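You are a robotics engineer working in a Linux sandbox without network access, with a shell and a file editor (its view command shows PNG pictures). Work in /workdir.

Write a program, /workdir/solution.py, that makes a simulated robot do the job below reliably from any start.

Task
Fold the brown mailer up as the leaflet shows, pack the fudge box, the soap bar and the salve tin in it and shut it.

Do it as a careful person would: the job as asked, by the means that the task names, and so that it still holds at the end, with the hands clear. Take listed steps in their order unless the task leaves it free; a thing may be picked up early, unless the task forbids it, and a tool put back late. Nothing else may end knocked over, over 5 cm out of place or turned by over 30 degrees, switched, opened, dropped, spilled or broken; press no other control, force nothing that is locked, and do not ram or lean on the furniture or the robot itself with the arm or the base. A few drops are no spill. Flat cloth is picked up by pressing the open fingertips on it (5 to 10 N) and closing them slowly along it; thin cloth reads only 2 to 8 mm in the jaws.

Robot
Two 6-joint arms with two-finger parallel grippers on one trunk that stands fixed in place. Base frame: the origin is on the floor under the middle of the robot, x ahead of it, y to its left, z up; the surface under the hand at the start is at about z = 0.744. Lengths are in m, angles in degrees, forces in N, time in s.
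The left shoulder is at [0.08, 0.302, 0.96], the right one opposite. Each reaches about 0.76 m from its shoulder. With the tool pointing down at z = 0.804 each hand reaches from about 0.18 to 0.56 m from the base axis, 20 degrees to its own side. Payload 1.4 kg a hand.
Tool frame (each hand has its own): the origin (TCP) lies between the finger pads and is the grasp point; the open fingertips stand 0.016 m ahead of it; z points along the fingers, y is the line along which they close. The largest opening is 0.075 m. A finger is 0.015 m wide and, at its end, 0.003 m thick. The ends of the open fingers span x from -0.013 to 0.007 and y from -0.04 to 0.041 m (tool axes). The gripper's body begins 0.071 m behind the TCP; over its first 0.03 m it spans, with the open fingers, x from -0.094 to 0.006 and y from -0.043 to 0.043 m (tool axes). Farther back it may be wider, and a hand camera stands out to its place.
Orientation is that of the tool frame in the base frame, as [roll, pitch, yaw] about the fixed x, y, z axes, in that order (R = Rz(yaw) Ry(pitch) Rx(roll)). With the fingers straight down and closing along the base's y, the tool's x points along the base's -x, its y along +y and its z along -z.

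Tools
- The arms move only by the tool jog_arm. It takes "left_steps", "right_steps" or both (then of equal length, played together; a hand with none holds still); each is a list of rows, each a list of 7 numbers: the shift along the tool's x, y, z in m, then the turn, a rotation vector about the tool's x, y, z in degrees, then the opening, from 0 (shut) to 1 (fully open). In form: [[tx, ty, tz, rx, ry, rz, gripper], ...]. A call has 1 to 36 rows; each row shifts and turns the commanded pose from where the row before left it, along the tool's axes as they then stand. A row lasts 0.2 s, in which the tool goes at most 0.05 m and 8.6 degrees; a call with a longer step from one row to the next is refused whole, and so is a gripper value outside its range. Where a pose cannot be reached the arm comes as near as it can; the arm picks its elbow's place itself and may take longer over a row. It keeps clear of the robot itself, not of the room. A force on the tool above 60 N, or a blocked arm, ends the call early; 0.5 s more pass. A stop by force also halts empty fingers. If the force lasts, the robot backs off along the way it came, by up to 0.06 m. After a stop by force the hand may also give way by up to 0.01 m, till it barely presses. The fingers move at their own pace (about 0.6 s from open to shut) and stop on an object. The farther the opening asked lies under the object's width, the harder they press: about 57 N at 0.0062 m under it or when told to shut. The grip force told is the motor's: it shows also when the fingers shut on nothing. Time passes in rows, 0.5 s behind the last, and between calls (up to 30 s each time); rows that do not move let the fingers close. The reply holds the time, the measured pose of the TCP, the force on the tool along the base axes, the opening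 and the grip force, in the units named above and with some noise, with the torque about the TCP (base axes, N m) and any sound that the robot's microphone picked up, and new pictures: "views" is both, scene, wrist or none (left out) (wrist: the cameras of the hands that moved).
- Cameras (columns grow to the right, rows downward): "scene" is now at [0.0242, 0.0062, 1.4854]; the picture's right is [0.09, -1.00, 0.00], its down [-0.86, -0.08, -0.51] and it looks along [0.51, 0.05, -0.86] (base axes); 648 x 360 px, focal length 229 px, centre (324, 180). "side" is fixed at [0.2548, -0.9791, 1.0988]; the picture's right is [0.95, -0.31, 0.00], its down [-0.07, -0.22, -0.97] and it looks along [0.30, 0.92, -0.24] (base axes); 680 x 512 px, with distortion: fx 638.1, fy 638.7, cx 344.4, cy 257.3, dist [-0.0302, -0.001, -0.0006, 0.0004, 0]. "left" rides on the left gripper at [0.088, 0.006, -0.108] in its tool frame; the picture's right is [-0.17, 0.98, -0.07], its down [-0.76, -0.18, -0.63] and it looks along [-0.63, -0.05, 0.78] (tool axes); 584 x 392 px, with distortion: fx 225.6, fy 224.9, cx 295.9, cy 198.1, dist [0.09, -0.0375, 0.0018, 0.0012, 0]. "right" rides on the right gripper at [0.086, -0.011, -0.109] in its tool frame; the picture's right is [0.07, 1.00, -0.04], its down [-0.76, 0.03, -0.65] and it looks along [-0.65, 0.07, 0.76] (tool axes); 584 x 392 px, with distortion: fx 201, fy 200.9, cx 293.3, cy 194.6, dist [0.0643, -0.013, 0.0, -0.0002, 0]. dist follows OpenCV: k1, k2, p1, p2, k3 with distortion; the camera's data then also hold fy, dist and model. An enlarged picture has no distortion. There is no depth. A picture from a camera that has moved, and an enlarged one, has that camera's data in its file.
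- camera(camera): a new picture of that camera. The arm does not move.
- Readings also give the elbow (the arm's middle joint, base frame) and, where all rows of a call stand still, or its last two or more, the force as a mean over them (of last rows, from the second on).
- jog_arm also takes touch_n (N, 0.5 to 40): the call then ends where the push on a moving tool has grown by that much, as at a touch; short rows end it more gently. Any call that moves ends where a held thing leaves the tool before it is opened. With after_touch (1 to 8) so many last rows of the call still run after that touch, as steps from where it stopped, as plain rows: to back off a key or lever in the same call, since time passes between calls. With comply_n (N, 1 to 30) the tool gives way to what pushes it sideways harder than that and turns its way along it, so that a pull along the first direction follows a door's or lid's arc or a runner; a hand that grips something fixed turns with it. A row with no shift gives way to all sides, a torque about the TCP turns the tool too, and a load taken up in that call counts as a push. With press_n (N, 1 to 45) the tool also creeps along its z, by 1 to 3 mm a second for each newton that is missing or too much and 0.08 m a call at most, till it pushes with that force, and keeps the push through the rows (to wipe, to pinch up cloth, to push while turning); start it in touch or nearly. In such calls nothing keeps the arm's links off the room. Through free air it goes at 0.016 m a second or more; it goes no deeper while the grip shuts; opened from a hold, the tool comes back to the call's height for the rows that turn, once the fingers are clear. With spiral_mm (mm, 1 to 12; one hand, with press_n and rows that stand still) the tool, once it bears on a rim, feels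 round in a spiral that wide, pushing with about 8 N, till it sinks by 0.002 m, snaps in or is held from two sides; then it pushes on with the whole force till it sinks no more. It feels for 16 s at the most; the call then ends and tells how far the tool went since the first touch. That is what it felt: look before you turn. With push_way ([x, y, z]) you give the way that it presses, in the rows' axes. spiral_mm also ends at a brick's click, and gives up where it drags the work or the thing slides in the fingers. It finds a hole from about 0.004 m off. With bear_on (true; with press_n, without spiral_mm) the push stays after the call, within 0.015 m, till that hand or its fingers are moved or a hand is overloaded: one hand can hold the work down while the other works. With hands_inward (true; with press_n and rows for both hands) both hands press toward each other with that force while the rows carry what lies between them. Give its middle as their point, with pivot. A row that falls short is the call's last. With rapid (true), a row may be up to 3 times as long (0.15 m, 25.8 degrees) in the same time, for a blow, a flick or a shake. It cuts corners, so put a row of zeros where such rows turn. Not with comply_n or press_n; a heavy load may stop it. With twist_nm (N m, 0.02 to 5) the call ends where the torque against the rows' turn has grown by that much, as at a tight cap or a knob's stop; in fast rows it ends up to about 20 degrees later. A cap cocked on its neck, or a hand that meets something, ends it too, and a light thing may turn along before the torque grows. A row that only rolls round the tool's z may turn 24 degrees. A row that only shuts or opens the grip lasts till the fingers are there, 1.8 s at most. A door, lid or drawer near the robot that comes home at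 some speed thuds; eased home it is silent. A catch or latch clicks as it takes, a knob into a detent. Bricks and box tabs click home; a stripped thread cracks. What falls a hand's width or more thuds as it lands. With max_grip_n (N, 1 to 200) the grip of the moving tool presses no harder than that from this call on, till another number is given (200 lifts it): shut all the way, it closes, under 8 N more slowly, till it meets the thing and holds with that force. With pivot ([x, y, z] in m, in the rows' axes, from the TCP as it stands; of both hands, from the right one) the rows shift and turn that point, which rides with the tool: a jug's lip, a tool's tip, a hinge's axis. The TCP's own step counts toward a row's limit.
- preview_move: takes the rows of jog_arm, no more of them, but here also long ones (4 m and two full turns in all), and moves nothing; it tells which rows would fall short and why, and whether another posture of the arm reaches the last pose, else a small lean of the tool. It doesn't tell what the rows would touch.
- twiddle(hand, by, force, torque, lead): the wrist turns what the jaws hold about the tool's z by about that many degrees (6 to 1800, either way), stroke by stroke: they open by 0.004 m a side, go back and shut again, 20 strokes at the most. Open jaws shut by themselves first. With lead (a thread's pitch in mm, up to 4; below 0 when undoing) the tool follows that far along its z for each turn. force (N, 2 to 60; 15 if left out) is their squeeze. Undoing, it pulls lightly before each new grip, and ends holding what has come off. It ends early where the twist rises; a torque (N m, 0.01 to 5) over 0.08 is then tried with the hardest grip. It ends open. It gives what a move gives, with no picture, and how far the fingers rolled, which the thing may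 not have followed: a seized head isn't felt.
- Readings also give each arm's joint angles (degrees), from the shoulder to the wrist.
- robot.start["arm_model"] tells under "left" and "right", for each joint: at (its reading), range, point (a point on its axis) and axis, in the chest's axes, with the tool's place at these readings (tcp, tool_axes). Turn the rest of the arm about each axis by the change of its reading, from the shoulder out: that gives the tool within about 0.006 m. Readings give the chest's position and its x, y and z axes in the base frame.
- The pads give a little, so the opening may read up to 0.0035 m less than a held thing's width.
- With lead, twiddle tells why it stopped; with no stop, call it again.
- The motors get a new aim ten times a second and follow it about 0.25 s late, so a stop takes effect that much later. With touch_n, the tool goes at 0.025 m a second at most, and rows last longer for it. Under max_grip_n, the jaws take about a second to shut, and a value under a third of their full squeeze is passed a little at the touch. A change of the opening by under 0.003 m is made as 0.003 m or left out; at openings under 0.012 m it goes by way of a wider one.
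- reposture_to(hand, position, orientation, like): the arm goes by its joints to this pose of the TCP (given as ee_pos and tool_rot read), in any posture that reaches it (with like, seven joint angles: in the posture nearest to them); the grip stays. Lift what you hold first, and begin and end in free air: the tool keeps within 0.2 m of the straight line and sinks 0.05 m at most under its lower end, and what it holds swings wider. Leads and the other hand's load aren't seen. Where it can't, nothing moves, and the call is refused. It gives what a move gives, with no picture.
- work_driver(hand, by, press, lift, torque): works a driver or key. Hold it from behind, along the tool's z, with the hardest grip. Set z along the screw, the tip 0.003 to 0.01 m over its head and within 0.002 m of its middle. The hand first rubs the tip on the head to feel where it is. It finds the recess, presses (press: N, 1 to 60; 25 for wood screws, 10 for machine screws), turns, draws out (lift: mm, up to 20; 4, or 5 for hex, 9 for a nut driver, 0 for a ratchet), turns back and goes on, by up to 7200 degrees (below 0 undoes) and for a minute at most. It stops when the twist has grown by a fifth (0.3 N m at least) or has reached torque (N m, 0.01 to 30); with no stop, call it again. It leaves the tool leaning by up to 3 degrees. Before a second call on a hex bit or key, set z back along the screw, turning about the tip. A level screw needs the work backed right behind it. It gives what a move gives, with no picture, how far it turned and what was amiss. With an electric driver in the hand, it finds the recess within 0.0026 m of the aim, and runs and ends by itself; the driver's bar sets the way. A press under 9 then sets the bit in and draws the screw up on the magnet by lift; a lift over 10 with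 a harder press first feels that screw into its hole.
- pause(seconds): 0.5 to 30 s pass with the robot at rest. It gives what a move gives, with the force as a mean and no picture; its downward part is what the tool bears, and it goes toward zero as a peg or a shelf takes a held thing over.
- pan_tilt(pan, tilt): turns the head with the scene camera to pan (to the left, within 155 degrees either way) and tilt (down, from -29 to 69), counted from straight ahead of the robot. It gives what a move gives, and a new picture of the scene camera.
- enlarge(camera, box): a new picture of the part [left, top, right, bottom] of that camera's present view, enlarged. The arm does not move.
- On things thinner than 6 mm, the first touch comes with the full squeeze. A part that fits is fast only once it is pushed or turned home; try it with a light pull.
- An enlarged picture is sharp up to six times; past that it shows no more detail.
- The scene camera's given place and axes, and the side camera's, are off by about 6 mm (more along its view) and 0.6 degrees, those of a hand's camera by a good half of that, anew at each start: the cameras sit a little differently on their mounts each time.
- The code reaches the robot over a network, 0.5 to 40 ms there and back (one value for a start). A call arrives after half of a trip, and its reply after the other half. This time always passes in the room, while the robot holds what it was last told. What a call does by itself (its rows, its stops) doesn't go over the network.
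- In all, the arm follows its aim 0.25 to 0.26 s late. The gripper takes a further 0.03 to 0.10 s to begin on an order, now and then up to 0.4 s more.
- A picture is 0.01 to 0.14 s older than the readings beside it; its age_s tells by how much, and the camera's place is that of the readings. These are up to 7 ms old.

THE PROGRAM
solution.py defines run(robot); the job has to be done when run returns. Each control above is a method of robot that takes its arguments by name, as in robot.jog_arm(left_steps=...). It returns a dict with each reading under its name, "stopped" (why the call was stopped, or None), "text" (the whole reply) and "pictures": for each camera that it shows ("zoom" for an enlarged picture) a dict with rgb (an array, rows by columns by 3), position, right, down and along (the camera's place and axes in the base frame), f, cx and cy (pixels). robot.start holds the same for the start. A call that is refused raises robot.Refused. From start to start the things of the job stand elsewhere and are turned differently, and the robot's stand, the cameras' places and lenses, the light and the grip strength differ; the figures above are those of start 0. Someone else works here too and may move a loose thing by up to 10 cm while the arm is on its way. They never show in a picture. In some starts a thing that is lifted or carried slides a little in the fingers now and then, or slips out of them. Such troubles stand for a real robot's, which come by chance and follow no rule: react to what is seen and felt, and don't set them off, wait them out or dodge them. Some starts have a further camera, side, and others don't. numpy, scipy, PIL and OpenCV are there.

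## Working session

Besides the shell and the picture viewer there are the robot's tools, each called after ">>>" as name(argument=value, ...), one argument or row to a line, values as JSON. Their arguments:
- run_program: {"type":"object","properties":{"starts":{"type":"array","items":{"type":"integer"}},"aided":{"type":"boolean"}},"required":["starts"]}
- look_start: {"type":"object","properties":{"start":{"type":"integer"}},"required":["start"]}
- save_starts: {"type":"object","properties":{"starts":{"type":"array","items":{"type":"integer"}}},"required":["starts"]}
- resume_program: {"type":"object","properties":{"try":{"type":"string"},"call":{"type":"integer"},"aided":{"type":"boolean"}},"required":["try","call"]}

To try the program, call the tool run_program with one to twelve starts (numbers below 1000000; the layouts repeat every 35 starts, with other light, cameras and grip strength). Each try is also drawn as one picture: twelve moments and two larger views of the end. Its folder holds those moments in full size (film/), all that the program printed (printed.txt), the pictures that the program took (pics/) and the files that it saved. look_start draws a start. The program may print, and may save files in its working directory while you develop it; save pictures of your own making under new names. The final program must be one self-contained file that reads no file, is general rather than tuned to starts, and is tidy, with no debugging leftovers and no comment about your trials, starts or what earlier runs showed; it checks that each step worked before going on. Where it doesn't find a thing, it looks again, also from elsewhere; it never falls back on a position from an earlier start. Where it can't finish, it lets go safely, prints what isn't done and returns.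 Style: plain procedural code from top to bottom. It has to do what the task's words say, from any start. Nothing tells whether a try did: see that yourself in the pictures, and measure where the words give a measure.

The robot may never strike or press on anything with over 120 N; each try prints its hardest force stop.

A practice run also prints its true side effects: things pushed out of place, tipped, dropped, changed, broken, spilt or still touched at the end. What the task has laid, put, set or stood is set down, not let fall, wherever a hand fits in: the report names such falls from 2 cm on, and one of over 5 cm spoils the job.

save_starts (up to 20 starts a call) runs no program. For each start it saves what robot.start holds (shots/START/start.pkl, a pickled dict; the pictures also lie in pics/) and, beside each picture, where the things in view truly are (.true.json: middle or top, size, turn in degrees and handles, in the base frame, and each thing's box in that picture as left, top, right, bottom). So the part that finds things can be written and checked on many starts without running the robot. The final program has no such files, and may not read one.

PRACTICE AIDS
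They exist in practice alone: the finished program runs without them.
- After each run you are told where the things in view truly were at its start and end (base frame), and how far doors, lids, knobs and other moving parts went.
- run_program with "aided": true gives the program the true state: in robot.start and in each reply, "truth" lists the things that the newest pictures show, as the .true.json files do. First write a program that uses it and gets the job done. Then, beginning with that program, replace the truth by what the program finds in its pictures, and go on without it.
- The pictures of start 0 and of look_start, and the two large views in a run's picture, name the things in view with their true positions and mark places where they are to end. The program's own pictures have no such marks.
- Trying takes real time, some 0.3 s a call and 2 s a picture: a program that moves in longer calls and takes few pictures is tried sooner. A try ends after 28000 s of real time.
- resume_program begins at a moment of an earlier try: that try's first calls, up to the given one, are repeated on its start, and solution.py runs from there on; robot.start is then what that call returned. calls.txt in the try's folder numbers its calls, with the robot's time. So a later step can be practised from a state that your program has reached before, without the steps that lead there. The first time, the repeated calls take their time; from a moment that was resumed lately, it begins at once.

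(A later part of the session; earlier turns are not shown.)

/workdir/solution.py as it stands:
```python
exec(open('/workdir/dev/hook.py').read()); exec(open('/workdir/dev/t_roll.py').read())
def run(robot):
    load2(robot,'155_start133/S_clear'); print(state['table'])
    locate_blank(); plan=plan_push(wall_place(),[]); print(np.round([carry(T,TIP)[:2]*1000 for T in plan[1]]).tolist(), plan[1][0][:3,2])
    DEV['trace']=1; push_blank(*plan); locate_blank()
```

View /workdir/pics/m.png

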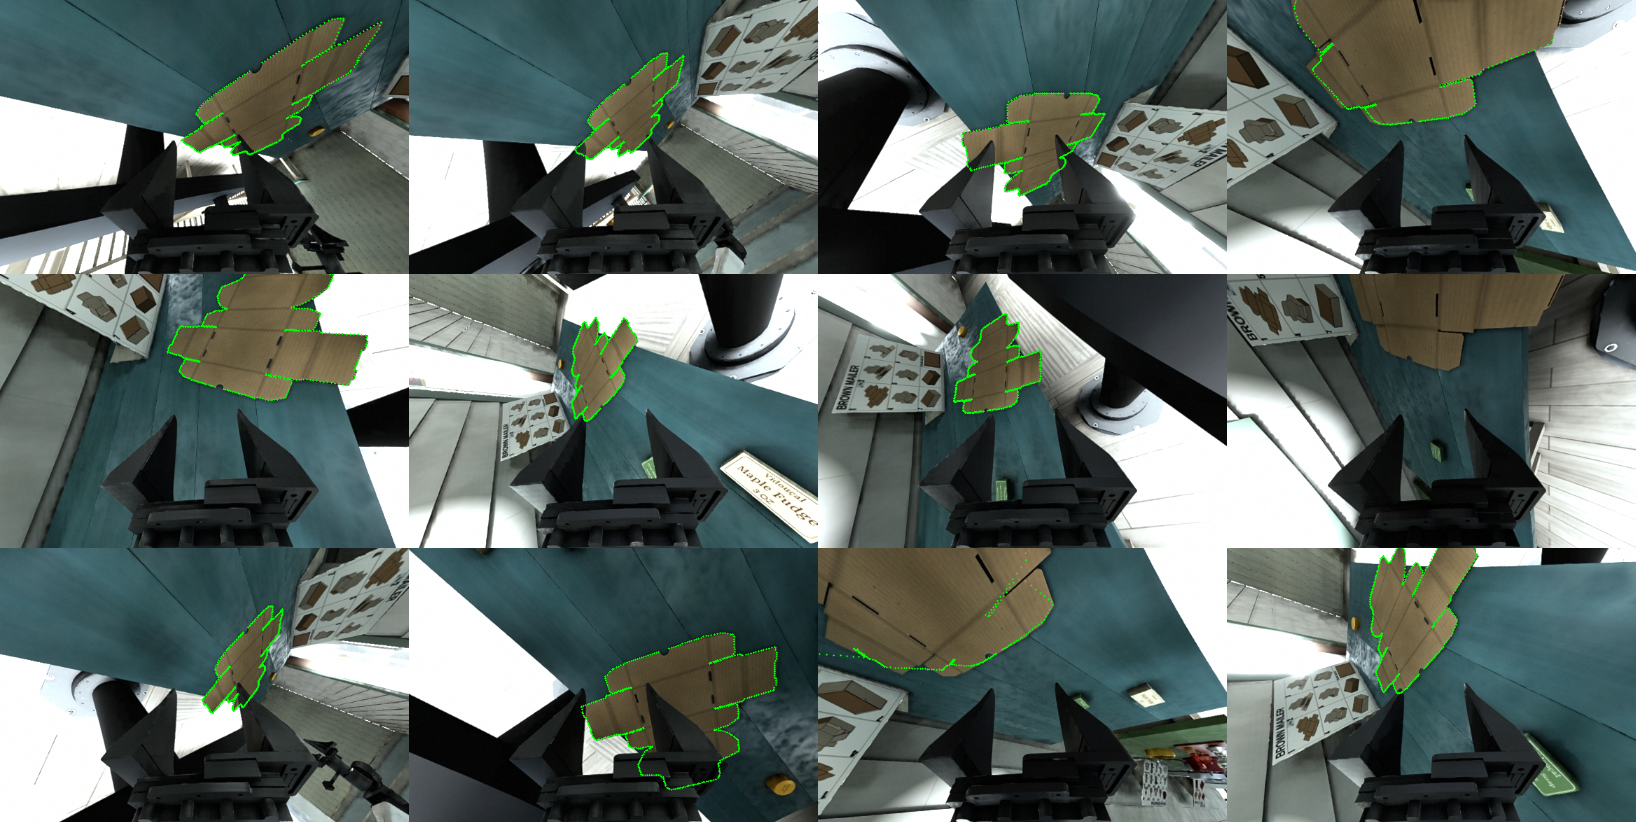

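```bash
cd /workdir && ls src dev hist && wc -l src/*.py && cat dev/build.py && cat dev/sol_flow.py && cat dev/S.sh
```

```text
dev:
B.sh
L.sh
S.sh
__pycache__
b1.py
b2.py
body.py
build.py
bv.py
c104.py
cal.py
cal1.py
cal2.py
cal3.py
cal4.py
cal5.py
cal6.py
cal7.py
ch.py
ch1.py
charts.pkl
col1.py
col2.py
cover.py
d1.py
d10.py
d11.py
d12.py
d13.py
d14.py
d15.py
d16.py
d2.py
d3.py
d4.py
d5.py
d6.py
d7.py
d8.py
d9.py
dry.py
e_walls_old.py
ed.py
edge.py
edge2.py
f_sides_earhold.py
f_sides_old.py
f_sides_pry.py
geo.py
h1.py
hook.py
it1.py
it2.py
it3.py
kin0.py
lay1.py
lay2.py
lay3.py
lead.py
leaf.py
lf2.py
lf3.py
lib.py
model.py
mont.py
o1.py
o2.py
p1.py
p2.py
p3.py
p4.py
p5.py
p6.py
p7.py
p8.py
q1.py
q2.py
rect.npy
s9.py
s_roll1.py
s_side.py
sides.py
sol_flow.py
st1.py
t1.py
t2.py
t_roll.py
tr.py
v.sh
vs.py

hist:
149.py
155.py

src:
a_base.py
b_model.py
b_observe.py
c_items.py
d_lay.py
e_walls.py
f_sides.py
g_pack.py
h_lid.py
i_run.py
  305 src/a_base.py
  294 src/b_model.py
  154 src/b_observe.py
  145 src/c_items.py
  298 src/d_lay.py
  269 src/e_walls.py
  198 src/f_sides.py
   95 src/g_pack.py
  147 src/h_lid.py
   62 src/i_run.py
 1967 total
# builds the self-contained program from src/, without the dev calls
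import glob,re,sys
s=''.join(open(f).read() for f in sorted(glob.glob('/workdir/src/*.py')))
D=r"(?:some|where|look|look2|goods|inbox)\(.*\)"
s=re.sub(r"^ *print\('side view'.*\n",'',s,flags=re.M)
s=re.sub(r"^ *"+D+r"\n",'',s,flags=re.M)
s=re.sub(r"; "+D+r"$",'',s,flags=re.M)
s=re.sub(r"^ *state\['expected'\].*\n",'',s,flags=re.M)
open(sys.argv[1] if len(sys.argv)>1 else '/workdir/solution.py','w').write(s)
exec(open('/workdir/dev/hook.py').read()); exec(open('/workdir/dev/t_roll.py').read())
def run(robot): flow(robot)
#!/bin/bash
# S.sh 115 : one-screen summary of a batch
for d in /workdir/runs/$1*; do echo "== $(basename $d) $(grep SAVED $d/log.txt | sed 's/.*SAVED //; s/ at call /@/; s/ t=.*//' | tr '\n' ' ') $(grep SAVED $d/log.txt | tail -1 | sed 's/.* t=/t=/')"; grep -E "NOTE|^Not done" $d/log.txt | grep -v "click" | sed 's/hand out of reach, approached as far as the arm can//; s/(1 is at the shoulder)//' | cut -c1-150 | head -${2:-4}; grep " goods \[" $d/log.txt | tail -1; tail -3 $d/log.txt | grep "^  *bw\|^  *[a-z]*=" | tail -1; done
```

```bash
cd /workdir && cat src/b_model.py
```

```text
# ---------------------------------------------------------------- the mailer

CARD = 0.003
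ACROSS = {'left': -1.0, 'right': 1.0}
ALONG = {'front': -1.0, 'back': 1.0}


def cut_panels():
    """The die-cut: for each panel its parent, a point of its crease, the way it points and its outline."""
    def both(half):
        return half + [(-x, y) for x, y in half[::-1]]

    panels = {
        'floor': (None, (0, 0), Y, both([(98.3, -59), (98.3, 59)])),
        'front wall': ('floor', (0, -59), -Y, both([(95.3, -123.6), (95.3, -59)])),
        'back wall': ('floor', (0, 59), Y, both([(95.3, 59), (95.3, 124)])),
        'lid': ('back wall', (0, 124), Y, both([(87.3, 124), (87.3, 238.6)])),
        'tuck': ('lid', (0, 238.6), Y, both([(82.5, 238.6), (82.5, 277.6), (79.6, 286.4), (72.2, 293.8), (63.4, 296.7)])),
    }
    for side, s in ACROSS.items():
        ear = [(95.3, 62.3), (146, 62.3), (150, 66.3), (150, 106), (125, 119.5), (95.3, 121.7)]
        for name, parent, crease, outline in (
                ('front ear', 'front wall', 95.3, [(x, -y) for x, y in ear[::-1]]),
                ('back ear', 'back wall', 95.3, ear),
                ('outer wall', 'floor', 98.3, [(98.3, -60.3), (163.3, -60.3), (163.3, 60.3), (98.3, 60.3)]),
                ('wall top', side + ' outer wall', 163.3, [(163.3, -56), (170.2, -56), (170.2, 56), (163.3, 56)]),
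                ('inner wall', side + ' wall top', 170.2, [(170.2, -55.7), (233, -53), (233, 53), (170.2, 55.7)]),
                ('front tab', side + ' inner wall', 233, [(233, -41.5), (236, -41.5), (236, -20.5), (233, -20.5)]),
                ('back tab', side + ' inner wall', 233, [(233, 20.5), (236, 20.5), (236, 41.5), (233, 41.5)]),
                ('wing', 'lid', 87.3, [(87.3, 126.5), (95, 128), (105, 132), (115, 139), (125, 149), (135, 162),
                                       (143, 175), (143, 211.5), (87.3, 231.3)])):
            panels[side + ' ' + name] = (parent, (s * crease, 0), s * X, [(s * x, y) for x, y in outline][::int(s)])
    return {name: {'parent': parent, 'crease': mm(*crease, 1.5), 'axis': np.cross(way, Z),
                   'outline': mm(*[(x, y, 1.5) for x, y in outline])}
            for name, (parent, crease, way, outline) in panels.items()}


PANELS = cut_panels()


def within(name, points, margin=0.0):
    """Which points of the flat blank's plane lie in a panel."""
    corners = PANELS[name]['outline']
    outward = unit(np.cross(np.roll(corners, -1, 0) - corners, Z))
    return (points @ outward.T - (corners * outward).sum(1) < margin).all(-1)


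def cut_edges():
    """Points along the cut edges of the flat blank, their outward directions and their panels."""
    points, outward, owners = [], [], []
    for name, panel in PANELS.items():
        for a, b in zip(panel['outline'], np.roll(panel['outline'], -1, 0)):
            count = int(np.linalg.norm(b - a) / 0.005)
            points += [a + (b - a) * (i + 0.5) / count for i in range(count)]
            outward += [unit(np.cross(b - a, Z))] * count
            owners += [name] * count
    points, outward, owners = np.array(points), np.array(outward), np.array(owners)
    crease = np.any([within(name, points + 0.001 * outward) for name in PANELS], 0)
    notch = np.linalg.norm(points - mm(0, -123.6, 1.5), axis=1) < 0.012
    return points[~crease & ~notch], outward[~crease & ~notch], owners[~crease & ~notch]


EDGE_POINTS, EDGE_OUTWARD, EDGE_OWNERS = cut_edges()


def panel_poses(place, folds):
    """For each panel, the pose that carries it from the flat blank to where it is now."""
    poses = {None: place}
    for name, panel in PANELS.items():
        poses[name] = poses[panel['parent']]
        if folds.get(name):
            poses[name] = poses[name] @ about(panel['crease'], panel['axis'], folds[name])
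    return poses


# ---------------------------------------------------------------- seeing

def camera_pose(picture):
    return pose(picture['position'], axes(picture['along'], x=picture['right']))


def pixels(picture, camera, points):
    seen = carry(inverse(camera), points)
    x, y = seen[..., 0] / np.maximum(seen[..., 2], 0.001), seen[..., 1] / np.maximum(seen[..., 2], 0.001)
    if picture.get('dist') is not None:
        k1, k2, p1, p2, k3 = picture['dist']
        x, y = np.clip(x, -5, 5), np.clip(y, -5, 5)
        r = np.minimum(x * x + y * y, 3)
        x, y = x * k + 2 * p1 * x * y + p2 * (r + 2 * x * x), y * k + p1 * (r + 2 * y * y) + 2 * p2 * x * y
    return np.stack([picture['f'] * x + picture['cx'], picture.get('fy', picture['f']) * y + picture['cy']], -1)


def balanced(rgb):
    """A picture with so much of its colour cast taken off that its bluest part, the table, is plainly blue."""
    small = cv2.resize(rgb, (80, 50), interpolation=cv2.INTER_AREA).reshape(-1, 3) + 4.0
    small = small[small[:, 2] >= np.percentile(small[:, 2], 20)]
    bluest = np.percentile(np.log(small[:, 0] / small[:, 2]), 8)
    return (rgb * np.exp((bluest - np.clip(bluest, -0.55, -0.36)) * np.array([-0.4, 0, 0.6]))).astype(np.float32)


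def colours_at(picture, places):
    if 'balanced' not in picture:
        picture['balanced'] = balanced(picture['rgb'])
    return cv2.remap(picture['balanced'], places.astype(np.float32), None, cv2.INTER_LINEAR)


def warmth(rgb):
    """Above 0 on the brown card, below 0 on the blue table."""
    return (rgb[..., 0] - rgb[..., 2]) / (rgb[..., 0] + rgb[..., 2] + 10)


def table_grid(cell):
    x, y = np.meshgrid(np.arange(0, 1.1, cell), np.arange(-0.9, 0.9, cell), indexing='ij')
    return np.stack([x, y, np.full(x.shape, state['table'])], -1)


def scene_picture():
    state['scene'] = call('camera', camera='scene')['pictures']['scene']
    return state['scene'], camera_pose(state['scene']) @ state['head']


def close_up(point, radius):
    """An enlarged scene picture of the ball round a point, and its camera's true pose."""
    scene = state['scene']
    camera = camera_pose(scene) @ state['head']
    size = np.array(scene['rgb'].shape[1::-1])
    half = size * np.clip(scene['f'] * radius / carry(inverse(camera), point)[2] / size[1], 1 / 12, 1 / 2)
    middle = np.clip(pixels(scene, camera, point), half, size - half)
    box = [int(round(v)) for v in (*(middle - half), *(middle + half))]
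    picture = call('enlarge', camera='scene', box=box)['pictures']['zoom']
    return picture, camera @ inverse(camera_pose(scene)) @ camera_pose(picture)


def spot_blank(picture, camera):
    """The flat blank's rough pose, by sliding its shape over a view from above; None if it isn't there."""
    grid = table_grid(0.005)
    view = np.clip(warmth(colours_at(picture, pixels(picture, camera, grid))), -0.15, 0.2)
    x, y = np.meshgrid(np.arange(-56, 57) * 0.005, np.arange(-56, 57) * 0.005, indexing='ij')
    flat = np.stack([x, y + 0.06, 0 * x], -1)
    shape = np.any([within(name, flat, 0.001) for name in PANELS], 0).astype(np.float32)
    rim = shape - 0.7 * cv2.erode(shape, np.ones((11, 11)))
    ring = cv2.dilate(shape, np.ones((11, 11))) - shape
    best, found = 0.15, None
    for yaw in range(0, 360, 3):
        stencil = cv2.warpAffine(rim / rim.sum() - ring / ring.sum(), cv2.getRotationMatrix2D((56, 56), yaw, 1), x.shape)
        score = cv2.filter2D(view, -1, stencil, borderType=cv2.BORDER_CONSTANT)
        if score.max() > best:
            best = score.max()
            found = pose(grid[np.unravel_index(score.argmax(), score.shape)], turn(Z, yaw)) @ pose(mm(0, -60, 0))
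    return found


def blank_outline(picture, camera, place, reach):
    """Points of the flat blank's outline, the way across it in the picture, and where card meets table there."""
    free = ~np.any([within(name, EDGE_POINTS + 0.008 * EDGE_OUTWARD) for name in PANELS], 0)
    points, outward = EDGE_POINTS[free], EDGE_OUTWARD[free]
    camera = inverse(place) @ camera
    points[:, 2] = np.where(((camera[:3, 3] - points) * outward).sum(1) > 0, 0, CARD)
    start = pixels(picture, camera, points)
    across = unit(pixels(picture, camera, points + 0.001 * np.cross(Z, outward)) - start + 1e-9) @ [[0, 1], [-1, 0]]
    steps = np.arange(-reach - 4, reach + 4.1, 0.5)
    rgb = colours_at(picture, start[:, None] + steps[:, None] * across[:, None])
    means = np.lib.stride_tricks.sliding_window_view(warmth(rgb), 8, 1).mean(2)
    inner, outer = means[:, :-8], means[:, 8:]
    score = np.where((inner > 0.05) & (outer < -0.05), inner - outer, 0)
    good = (score.max(1) > 0) & (unit(points - camera[:3, 3]) @ camera[:3, 2] > cos(54))
    first = score.argmax(1)
    ramp = np.take_along_axis(rgb[..., 0] - rgb[..., 2], first[:, None] + np.arange(16), 1)
    high, low = ramp[:, :3].mean(1, keepdims=True), ramp[:, -3:].mean(1, keepdims=True)
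    shift = steps[first + 3] - 0.25 + 0.5 * np.clip((ramp[:, 3:-3] - low) / np.maximum(high - low, 1), 0, 1).sum(1)
    return points[good], across[good], (start + shift[:, None] * across)[good]


def fit_outline(picture, poses, count, reaches):
    """Fit the numbers from which poses() makes the camera's and the flat blank's pose; None if they won't fit."""
    values = np.zeros(count)
    for reach in reaches:
        points, across, found = blank_outline(picture, *poses(values), reach)
        if len(points) < 50:
            return None

        def misses(v):
            camera, place = poses(v)
            return np.r_[((pixels(picture, camera, carry(place, points)) - found) * across).sum(1), 5 * v]

        fit = least_squares(misses, values, loss='soft_l1', f_scale=max(0.4, reach / 10), x_scale=0.02)
        values = fit.x
    return poses(values) if np.median(np.abs(fit.fun)) < 0.6 else None


def locate_blank():
    """Find the flat blank with the scene camera."""
    for _ in range(3):
        rough = spot_blank(*scene_picture())
        if rough is not None:
            picture, camera = close_up(carry(rough, mm(0, 60, 0)), 0.26)
            fit = fit_outline(picture, lambda v: (camera, rough @ nudge([v[0], v[1], 0, 0, 0, v[2]])), 3, (14, 6, 3))
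            if fit is not None:
                state['mailer'] = fit[1]
                return
    require(False, 'the flat mailer cannot be found')


def survey():
    """Find the blank, and from its known shape the table's height and how the scene camera truly sits."""
    state.update(table=0.744, head=np.eye(4), folds=dict.fromkeys(PANELS, 0.0))
    for pan in (0, 20, -20):
        state['scene'] = call('pan_tilt', pan=pan, tilt=60)['pictures']['scene']
        rough = spot_blank(state['scene'], camera_pose(state['scene']))
        if rough is None:
            continue
        picture, told = close_up(carry(rough, mm(0, 60, 0)), 0.26)
        fit = fit_outline(picture, lambda v: (told, rough @ nudge(v)), 6, (16, 8, 3, 3))
        if fit is not None:
            level = pose(fit[1][:3, 3], axes(Z, x=fit[1][:3, 0]))
            head = camera_pose(state['scene'])
            state.update(mailer=level, table=level[2, 3], head=inverse(head) @ level @ inverse(fit[1]) @ head)
            return
    require(False, 'the flat mailer cannot be found')


# ---------------------------------------------------------------- calibrating the arms on the flat blank

def viewpoints(hand, count):
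    """Tool poses that show the blank to the hand camera and differ as much as may be, in a short round."""
    random, poses = np.random.default_rng(0), []
    middle = carry(state['mailer'], mm(0, 60, 0))
    for _ in range(1500):
        pointing = (random.uniform(-0.5, 1.2), -SIDE[hand] * random.uniform(-0.5, 1.4), -1)
        spot = (random.uniform(0.3, 0.52), SIDE[hand] * random.uniform(-0.08, 0.24), 0)
        T = tool_at(spot, axes(pointing, x=(*random.normal(size=2), 0)))
        T[2, 3] += state['table'] + random.uniform(0.08, 0.14) - carry(T, HAND_CORNERS)[:, 2].min()
        lens, sight = carry(T, mm(90, 0, -110)), T[:3, :3] @ unit((-0.35, 0, 0.9))
        if min(lens[0], carry(T, mm(-44, 0, -160))[0]) > 0.24 and sight[2] < -0.55 and leeway(hand, T) > 8:
            poses.append((np.linalg.norm(lens + sight * (middle[2] - lens[2]) / sight[2] - middle), T))
    poses = [T for _, T in sorted(poses, key=lambda entry: entry[0])[:100]]
    angles = np.array([true_angles(hand, T) * (2, 2, 2, 1, 1, 0.6) for T in poses])
    apart = np.linalg.norm(angles[:, None] - angles, axis=2)
    chosen = [int(angles[:, 5].argmin())]
    while len(chosen) < count:
        chosen.append(int(apart[chosen].min(0).argmax()))
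    tour = [chosen.pop(0)]
    while chosen:
        tour.append(chosen.pop(apart[tour[-1], chosen].argmin()))
    return [poses[i] for i in tour]


def fit_arm(hand, sightings):
    """The errors of an arm's base, joint zeros and camera mount that explain where its camera was seen to be."""
    spread = np.array([0.012, 0.008, 0.008] + [0.012] * 3 + [0.1, 1, 1, 3, 2, 3] + [0.003, 0.003, 0.005] + [0.005] * 3)
    foot = pose((0.06, 0.3 * SIDE[hand], 0.96))

    def arm(v):
        v = v * spread
        return {'base': foot @ nudge(v[:6]) @ inverse(foot), 'zeros': v[6:12], 'mount': nudge(v[12:])}

    def misses(v):
        guess = arm(v)
        gaps = [offset(true_pose(hand, q, guess), camera @ inverse(mount @ guess['mount']))
                for q, mount, camera in sightings]
        return np.r_[(np.array(gaps) / [[0.0006], [0.0025]]).ravel(), v]

    fit = least_squares(misses, least_squares(misses, np.zeros(18), ftol=1e-3).x, loss='soft_l1', f_scale=2, ftol=1e-3)
    require(np.median(np.abs(fit.fun)) < 2.5, f'the {hand} arm cannot be calibrated')
    return arm(fit.x)


def hand_camera(hand):
    """A picture from a hand's camera, and that camera's true pose."""
    picture = call('camera', camera=hand)['pictures'][hand]
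    return picture, tool_pose(hand) @ inverse(read_pose(hand)) @ camera_pose(picture) @ state[hand]['mount']


def calibrate(hand):
    """Look at the blank from many sides, and learn from that where the arm truly is."""
    for _ in range(3):
        place, sightings = state['mailer'], []
        for T in viewpoints(hand, 12):
            move({hand: swing(hand, T, state['table'] + 0.08)}, speed=0.4, spin=100, wait=0.4)
            picture = hand_camera(hand)[0]
            told = camera_pose(picture)
            fit = fit_outline(picture, lambda v: (told @ nudge(v), place), 6, (45, 30, 15, 6, 3, 3))
            if fit is not None:
                sightings.append((joint_angles(hand, read_pose(hand)), inverse(read_pose(hand)) @ told, fit[0]))
        park()
        locate_blank()
        if len(sightings) >= 7 and np.linalg.norm(offset(place, state['mailer'])[0]) < 0.002:
            state[hand].update(fit_arm(hand, sightings))
            state[hand]['aim'] = stop(true_pose(hand, joint_angles(hand, state[hand]['order']), state[hand]), 75)
            return
    require(False, f'the {hand} arm cannot be calibrated')
```

```bash
cd /workdir && cat src/a_base.py src/i_run.py
```

```text
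"""Fold the brown mailer, pack the fudge box, the soap bar and the salve tin in it, and shut it.

Poses are 4 x 4 matrices in metres. Places on the mailer are given in millimetres in its own frame: the origin
lies on the table under the middle of its floor, y points to the lid and z up.
"""
import re

import cv2
import numpy as np
from scipy.optimize import least_squares
from scipy.spatial.transform import Rotation

X, Y, Z = np.eye(3)
HANDS = ('left', 'right')
SIDE = {'left': 1.0, 'right': -1.0}
OTHER = {'left': 'right', 'right': 'left'}
state = {}


# ---------------------------------------------------------------- geometry

def mm(*values):
    return np.array(values, float) / 1000


def unit(v):
    v = np.asarray(v, float)
    return v / np.linalg.norm(v, axis=-1, keepdims=True)


def sin(degrees):
    return np.sin(np.radians(degrees))


def cos(degrees):
    return np.cos(np.radians(degrees))


def wrap(degrees):
    return (degrees + 180) % 360 - 180


def heading(v):
    return np.degrees(np.arctan2(v[1], v[0]))


def turn(axis, degrees):
    return cv2.Rodrigues(unit(axis) * np.radians(degrees))[0]


def pose(place=(0, 0, 0), axes=np.eye(3)):
    T = np.eye(4)
    T[:3, :3], T[:3, 3] = axes, place
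    return T


def nudge(v):
    """The pose made of a shift and a rotation vector."""
    return pose(v[:3], cv2.Rodrigues(np.array(v[3:], float))[0])


def inverse(T):
    return pose(-T[:3, :3].T @ T[:3, 3], T[:3, :3].T)


def carry(T, points):
    return np.asarray(points, float) @ T[:3, :3].T + T[:3, 3]


def about(point, axis, degrees):
    R = turn(axis, degrees)
    return pose(point - R @ point, R)


def axes(z, x=None, y=None):
    """Axes with the given z, and x or y as near as may be to the given one."""
    z = unit(z)
    x = np.cross(y, z) if x is None else np.asarray(x, float)
    x = unit(x - z * (z @ x))
    return np.c_[x, np.cross(z, x), z]


def offset(A, B):
    """The shift and the rotation vector that lead from pose A to pose B."""
    return B[:3, 3] - A[:3, 3], Rotation.from_matrix(B[:3, :3] @ A[:3, :3].T).as_rotvec()


def between(A, B, share):
    shift, spin = offset(A, B)
    return pose(A[:3, 3] + share * shift, cv2.Rodrigues(share * spin)[0] @ A[:3, :3])


def require(condition, trouble):
    if not condition:
        raise RuntimeError(trouble)


# ---------------------------------------------------------------- the arms

LOWEST = np.array([-148, -88, 20, -88, 2, -118.0])
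HIGHEST = np.array([173, 118, 175, 88, 178, 118.0])
STIFFNESS = np.array([80, 80, 80, 10, 10, 10.0])    # of the joints' servos, N m / rad
FLEX = 0.08                                         # what the links give, as a share of what the servos give
STICTION = np.array([0.2, 0.4, 0.3, 0.27, 0.23, 0.24])
TIP = mm(-3, 0, 16)
HAND_CORNERS = mm(*[(x, s * y, z) for s in (-1, 1) for x, y, z in (
    (-10, 40, 16), (4, 40, 16), (-100, 45, -46), (-94, 48, -87), (6, 48, -57), (108, 25, -115), (80, 25, -92))])
SHUT_HAND_CORNERS = mm(*[(x, s * y, z) for s in (-1, 1) for x, y, z in ((-100, 27, -57), (-94, 48, -73), (6, 48, -73))])


def links(hand, q):
    """The frames of the six joints and of the tool."""
    s = SIDE[hand]
    T, frames = np.eye(4), []
    for place, axis, angle in (((0.06, 0.3 * s, 0.96), Z, -s * q[0]), ((0.02, 0, 0), Y, q[1]),
                               ((0, 0, 0.264), Y, q[2] - 90), ((0.245, 0, 0.06), Y, q[3] - 90),
                               ((0, 0, -0.074), X, s * (q[4] - 90)), ((0, 0, 0), Z, s * q[5]),
                               ((-0.044, 0, -0.1663), Y, 180)):
        T = T @ pose(place, turn(axis, angle))
        frames.append(T)
    return frames


def joint_angles(hand, T):
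    """The joint angles of an ideal arm for a tool pose; a pose that is too far gives a straight elbow."""
    s = SIDE[hand]
    x, z = T[:3, 0], T[:3, 2]
    wrist = T[:3, 3] - 0.1663 * z - 0.044 * x - (0.06, 0.3 * s, 0.96)
    out = unit(wrist * (1, 1, 0))
    across = np.cross(Z, out)
    link = unit(z - across * (across @ z))
    end = wrist - 0.074 * link - 0.02 * out
    upper, fore = 0.264, np.hypot(0.245, 0.06)
    bend = np.arccos(np.clip((end @ end - upper ** 2 - fore ** 2) / (2 * upper * fore), -1, 1))
    shoulder = np.arctan2(end @ out, end[2]) - np.arctan2(fore * np.sin(bend), upper + fore * np.cos(bend))
    elbow = bend + np.arctan2(0.06, 0.245)
    pitch = np.arctan2(link @ out, link[2]) - shoulder - elbow
    unrolled = np.cross(across, link)
    roll = -s * np.arctan2(np.cross(unrolled, x) @ z, unrolled @ x)
    return wrap(np.degrees([-s * np.arctan2(out[1], out[0]), shoulder, elbow, pitch,
                            np.pi / 2 + s * np.arcsin(across @ z), roll]))


def torques(hand, frames, point, force):
    """The joint torques that a force at a point on the hand makes."""
    s = SIDE[hand]
    spindles = [F[:3, :3] @ a for F, a in zip(frames, (-s * Z, Y, Y, Y, s * X, s * Z))]
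    levers = [point - F[:3, 3] for F in frames[:6]]
    return (np.cross(levers, force) * spindles).sum(1)


def sag(hand, q):
    frames = links(hand, q)
    return FLEX * np.degrees(torques(hand, frames, carry(frames[5], mm(0, 0, -25)), -14 * Z) / STIFFNESS)


def true_pose(hand, q, arm):
    """Where the tool is when the joints read q, given the arm's calibration."""
    return arm['base'] @ links(hand, q + arm['zeros'] + sag(hand, q))[-1]


def true_angles(hand, T):
    return joint_angles(hand, inverse(state[hand]['base']) @ T)


def leeway(hand, T):
    """The room that a tool pose leaves: degrees to the nearest joint limit, or mm to the robot's own stand."""
    q = true_angles(hand, T) - state[hand]['zeros']
    frames = links(hand, q)
    balls = np.r_[carry(frames[-1], mm((0, 0, 0), (88, 0, -108), (-44, 0, -75), (-44, 0, -166))), [frames[3][:3, 3]]]
    clear = 1000 * np.linalg.norm(np.maximum(balls[:, ::2] - (0.145, 0.92), 0), axis=1) - (35, 38, 62, 55, 35)
    return min((q - LOWEST).min(), (HIGHEST - q).min(), clear.min())


def read_pose(hand):
    reply = state['reply']
    return pose(reply[hand + '_ee_pos'], Rotation.from_euler('xyz', reply[hand + '_tool_rot'], True).as_matrix())


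def tool_pose(hand):
    return true_pose(hand, joint_angles(hand, read_pose(hand)), state[hand])


def opening(hand):
    return state['reply'][hand + '_opening']


def tool_at(point, R, part=TIP):
    """The tool pose with axes R that puts a part of the hand on a point."""
    return pose(point - R @ part, R)


# ---------------------------------------------------------------- moving

def call(name, **arguments):
    reply = getattr(state['robot'], name)(**arguments)
    if 'left_ee_pos' in reply:
        state['reply'] = reply
        state['clicks'] += sum(line.count('click') for line in reply['text'].splitlines() if line.startswith('heard'))
    return reply


def stop(T, gap=None, force=(0, 0, 0), part=TIP):
    """A point of a path: the tool pose, the opening in mm, and the force that a part of the hand exerts there."""
    return {'pose': T, 'gap': gap, 'force': np.array(force, float), 'part': part}


def next_row(hand, aim):
    """The jog row to an aim. It leads the soft joints by what their friction and the wanted force take."""
    arm = state[hand]
    q = true_angles(hand, aim['pose'])
    arm['lead'] = np.clip(arm['lead'] + 2 * (q - true_angles(hand, arm['aim']['pose'])), -STICTION, STICTION)
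    frames = links(hand, q)
    load = torques(hand, frames, carry(frames[-1], aim['part']), aim['force'])
    q = q - arm['zeros'] - sag(hand, q) + arm['lead'] + (1 + FLEX) * np.degrees(load / STIFFNESS)
    order = links(hand, np.clip(q, LOWEST + 0.5, HIGHEST - 0.5))[-1]
    shift, spin = offset(np.eye(4), inverse(arm['order']) @ order)
    arm['order'], arm['aim'] = order, aim
    return [float(v) for v in (*shift, *np.degrees(spin), np.clip(aim['gap'] / 75, 0, 1))]


def settle(hand):
    """Order an arm to stay where it is, so that the pose from which its next rows count is known."""
    for _ in range(4):
        reply = state['reply']
        state[hand].update(order=read_pose(hand), aim=stop(tool_pose(hand), 1000 * opening(hand)), lead=np.zeros(6))
        try:
            call('reposture_to', hand=hand, position=reply[hand + '_ee_pos'], orientation=reply[hand + '_tool_rot'],
                 like=reply[hand + '_joint angles'])
            return
        except state['robot'].Refused:
            away = [*read_pose(hand)[:3, :3].T @ mm(10, 10 * SIDE[hand], 10), 0, 0, 0, np.clip(opening(hand) / 0.075, 0, 1)]
            call('jog_arm', **{hand + '_steps': [[float(v) for v in away]]})


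def move(paths, speed=0.2, spin=40, wait=0, **options):
    """Take one or both hands through their stops, in step. Returns False if the robot ended the move early."""
    aims = {hand: [state[hand]['aim']] for hand in paths}
    for hand, (aim,) in aims.items():
        if not aim['force'].any():
            state[hand]['lead'] += 2 * (true_angles(hand, aim['pose']) - true_angles(hand, tool_pose(hand)))
    for i in range(max(len(path) for path in paths.values())):
        legs = {hand: (aims[hand][-1], path[min(i, len(path) - 1)]) for hand, path in paths.items()}
        seconds = 0.2
        for a, b in legs.values():
            far, wide = np.linalg.norm(offset(a['pose'], b['pose']), axis=1)
            seconds = max(seconds, far / speed, np.degrees(wide) / spin, np.linalg.norm(b['force'] - a['force']) / 30)
        count = int(np.ceil(seconds / 0.2 - 0.05))
        for hand, (a, b) in legs.items():
            gap = a['gap'] if b['gap'] is None else b['gap']
            for u in np.arange(1, count + 1) / count:
                aims[hand].append(stop(between(a['pose'], b['pose'], u), a['gap'] + u * (gap - a['gap']),
                                       a['force'] + u * (b['force'] - a['force']),
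                                       a['part'] if a['force'].any() and not b['force'].any() else b['part']))
    aims = {hand: path[1:] + path[-1:] * round(wait / 0.2) for hand, path in aims.items()}
    while len(aims[next(iter(aims))]):
        rows = {hand + '_steps': [next_row(hand, aim) for aim in path[:36]] for hand, path in aims.items()}
        steps = np.concatenate(list(rows.values()))
        rapid = np.linalg.norm(steps[:, :3], axis=1).max() > 0.049 or np.linalg.norm(steps[:, 3:6], axis=1).max() > 8.5
        reply = call('jog_arm', **rows, **options, **({'rapid': True} if rapid else {}))
        held = {hand: [state[hand]['aim']] for hand in HANDS}
        for hand in HANDS:
            if reply['stopped'] or hand + ' hand out of reach' in reply['text']:
                settle(hand)
        require(all(float(far) < 0.03 for far in re.findall(r'short by ([\d.]+) m', reply['text'])), 'an arm fell short')
        if reply['stopped']:
            flap_gave = re.search(r'row (\d+).*held thing left', reply['stopped'])
            require(flap_gave, 'an arm was stopped on its way')
            if state['carrying']:
                state['slips'] += 1
                return False
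            rest = {hand: path[min(int(flap_gave.group(1)), len(path)) - 1:] for hand, path in aims.items()}
            return move({**held, **rest}, speed, spin, **options)
        aims = {hand: path[36:] for hand, path in aims.items()}
    return True


def set_gap(hand, gap, **options):
    """Open or shut a hand where it is, and wait till the fingers are there."""
    move({hand: [dict(state[hand]['aim'], gap=value) for value in (None, gap, gap)]}, **options)


def swing(hand, T, floor, gap=None, start=None):
    """Stops along the joints' direct way to a pose, raised where the hand would come below a height."""
    start = state[hand]['aim']['pose'] if start is None else start
    a, b = true_angles(hand, start), true_angles(hand, T)
    path = []
    for u in np.linspace(0, 1, 2 + int(np.abs(b - a).max() / 14))[1:-1]:
        P = state[hand]['base'] @ links(hand, a + u * (b - a))[-1]
        path.append(stop(pose(Z * max(0, floor - carry(P, HAND_CORNERS)[:, 2].min())) @ P, gap))
    return path + [stop(T, gap)]


def park():
    """Both arms swing out of the scene camera's view."""
    move({hand: swing(hand, state[hand]['base'] @ links(hand, [-65, 5, 85, 75, 90, 0])[-1], 0.9, 75)
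          for hand in HANDS}, speed=0.5, spin=100)


def take_over(robot):
    state.clear()
    state.update(robot=robot, reply=robot.start, carrying=None, clicks=0, slips=0, goods={}, packed={}, locked=[])
    for hand in HANDS:
        state[hand] = {'base': np.eye(4), 'zeros': np.zeros(6), 'mount': np.eye(4)}
        settle(hand)


# ---------------------------------------------------------------- the job

def get_ready():
    park()
    survey()
    for hand in HANDS:
        calibrate(hand)
    chart_table()


def retreat():
    """After trouble, the hands stop pressing, put back what they carry, let go and leave the work."""
    for hand in HANDS:
        settle(hand)
    if state['carrying']:
        hand, grip = state['carrying']
        T = state[hand]['aim']['pose'].copy()
        T[2, 3] = state['table'] + 0.1
        if move({hand: [stop(T), stop(aside(hand, T))]}) and fly(hand, raised(grip, 40)):
            set_down(hand, grip)
        state['carrying'] = None
    for hand in HANDS:
        set_gap(hand, max(26, 1000 * opening(hand)), max_grip_n=200)
        if np.linalg.norm(carry(tool_pose(hand), TIP) - on(0, 30, 60)) < 0.27:
            let_go(hand)
    park()


STEPS = (
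    (get_ready, 'finding the flat mailer'),
    (clear_table, 'making room for it'),
    (lay_square, 'laying it square'),
    (fold_front_wall, 'raising the front wall'),
    (fold_back_wall, 'raising the back wall'),
    (fold_ears, 'folding the ears in'),
    (fold_sides, 'rolling the side walls over them'),
    (pack_goods, 'packing the goods'),
    (fold_wings, "folding the lid's wings"),
    (shut_lid, 'shutting the lid'),
)


def run(robot):
    take_over(robot)
    done, setbacks = 0, 0
    while done < len(STEPS) and setbacks < 3:
        try:
            if setbacks and done > 2:
                observe(dict(state['folds']))
            STEPS[done][0]()
            done, setbacks = done + 1, 0
        except Exception as trouble:
            print(f'Trouble in {STEPS[done][1]}: {trouble}')
            setbacks += 1
            try:
                retreat()
            except Exception as trouble:
                print(f'Trouble in drawing back: {trouble}')
    if done < len(STEPS):
        print('Not done: ' + ', '.join(words for _, words in STEPS[done:]) + '.')
```

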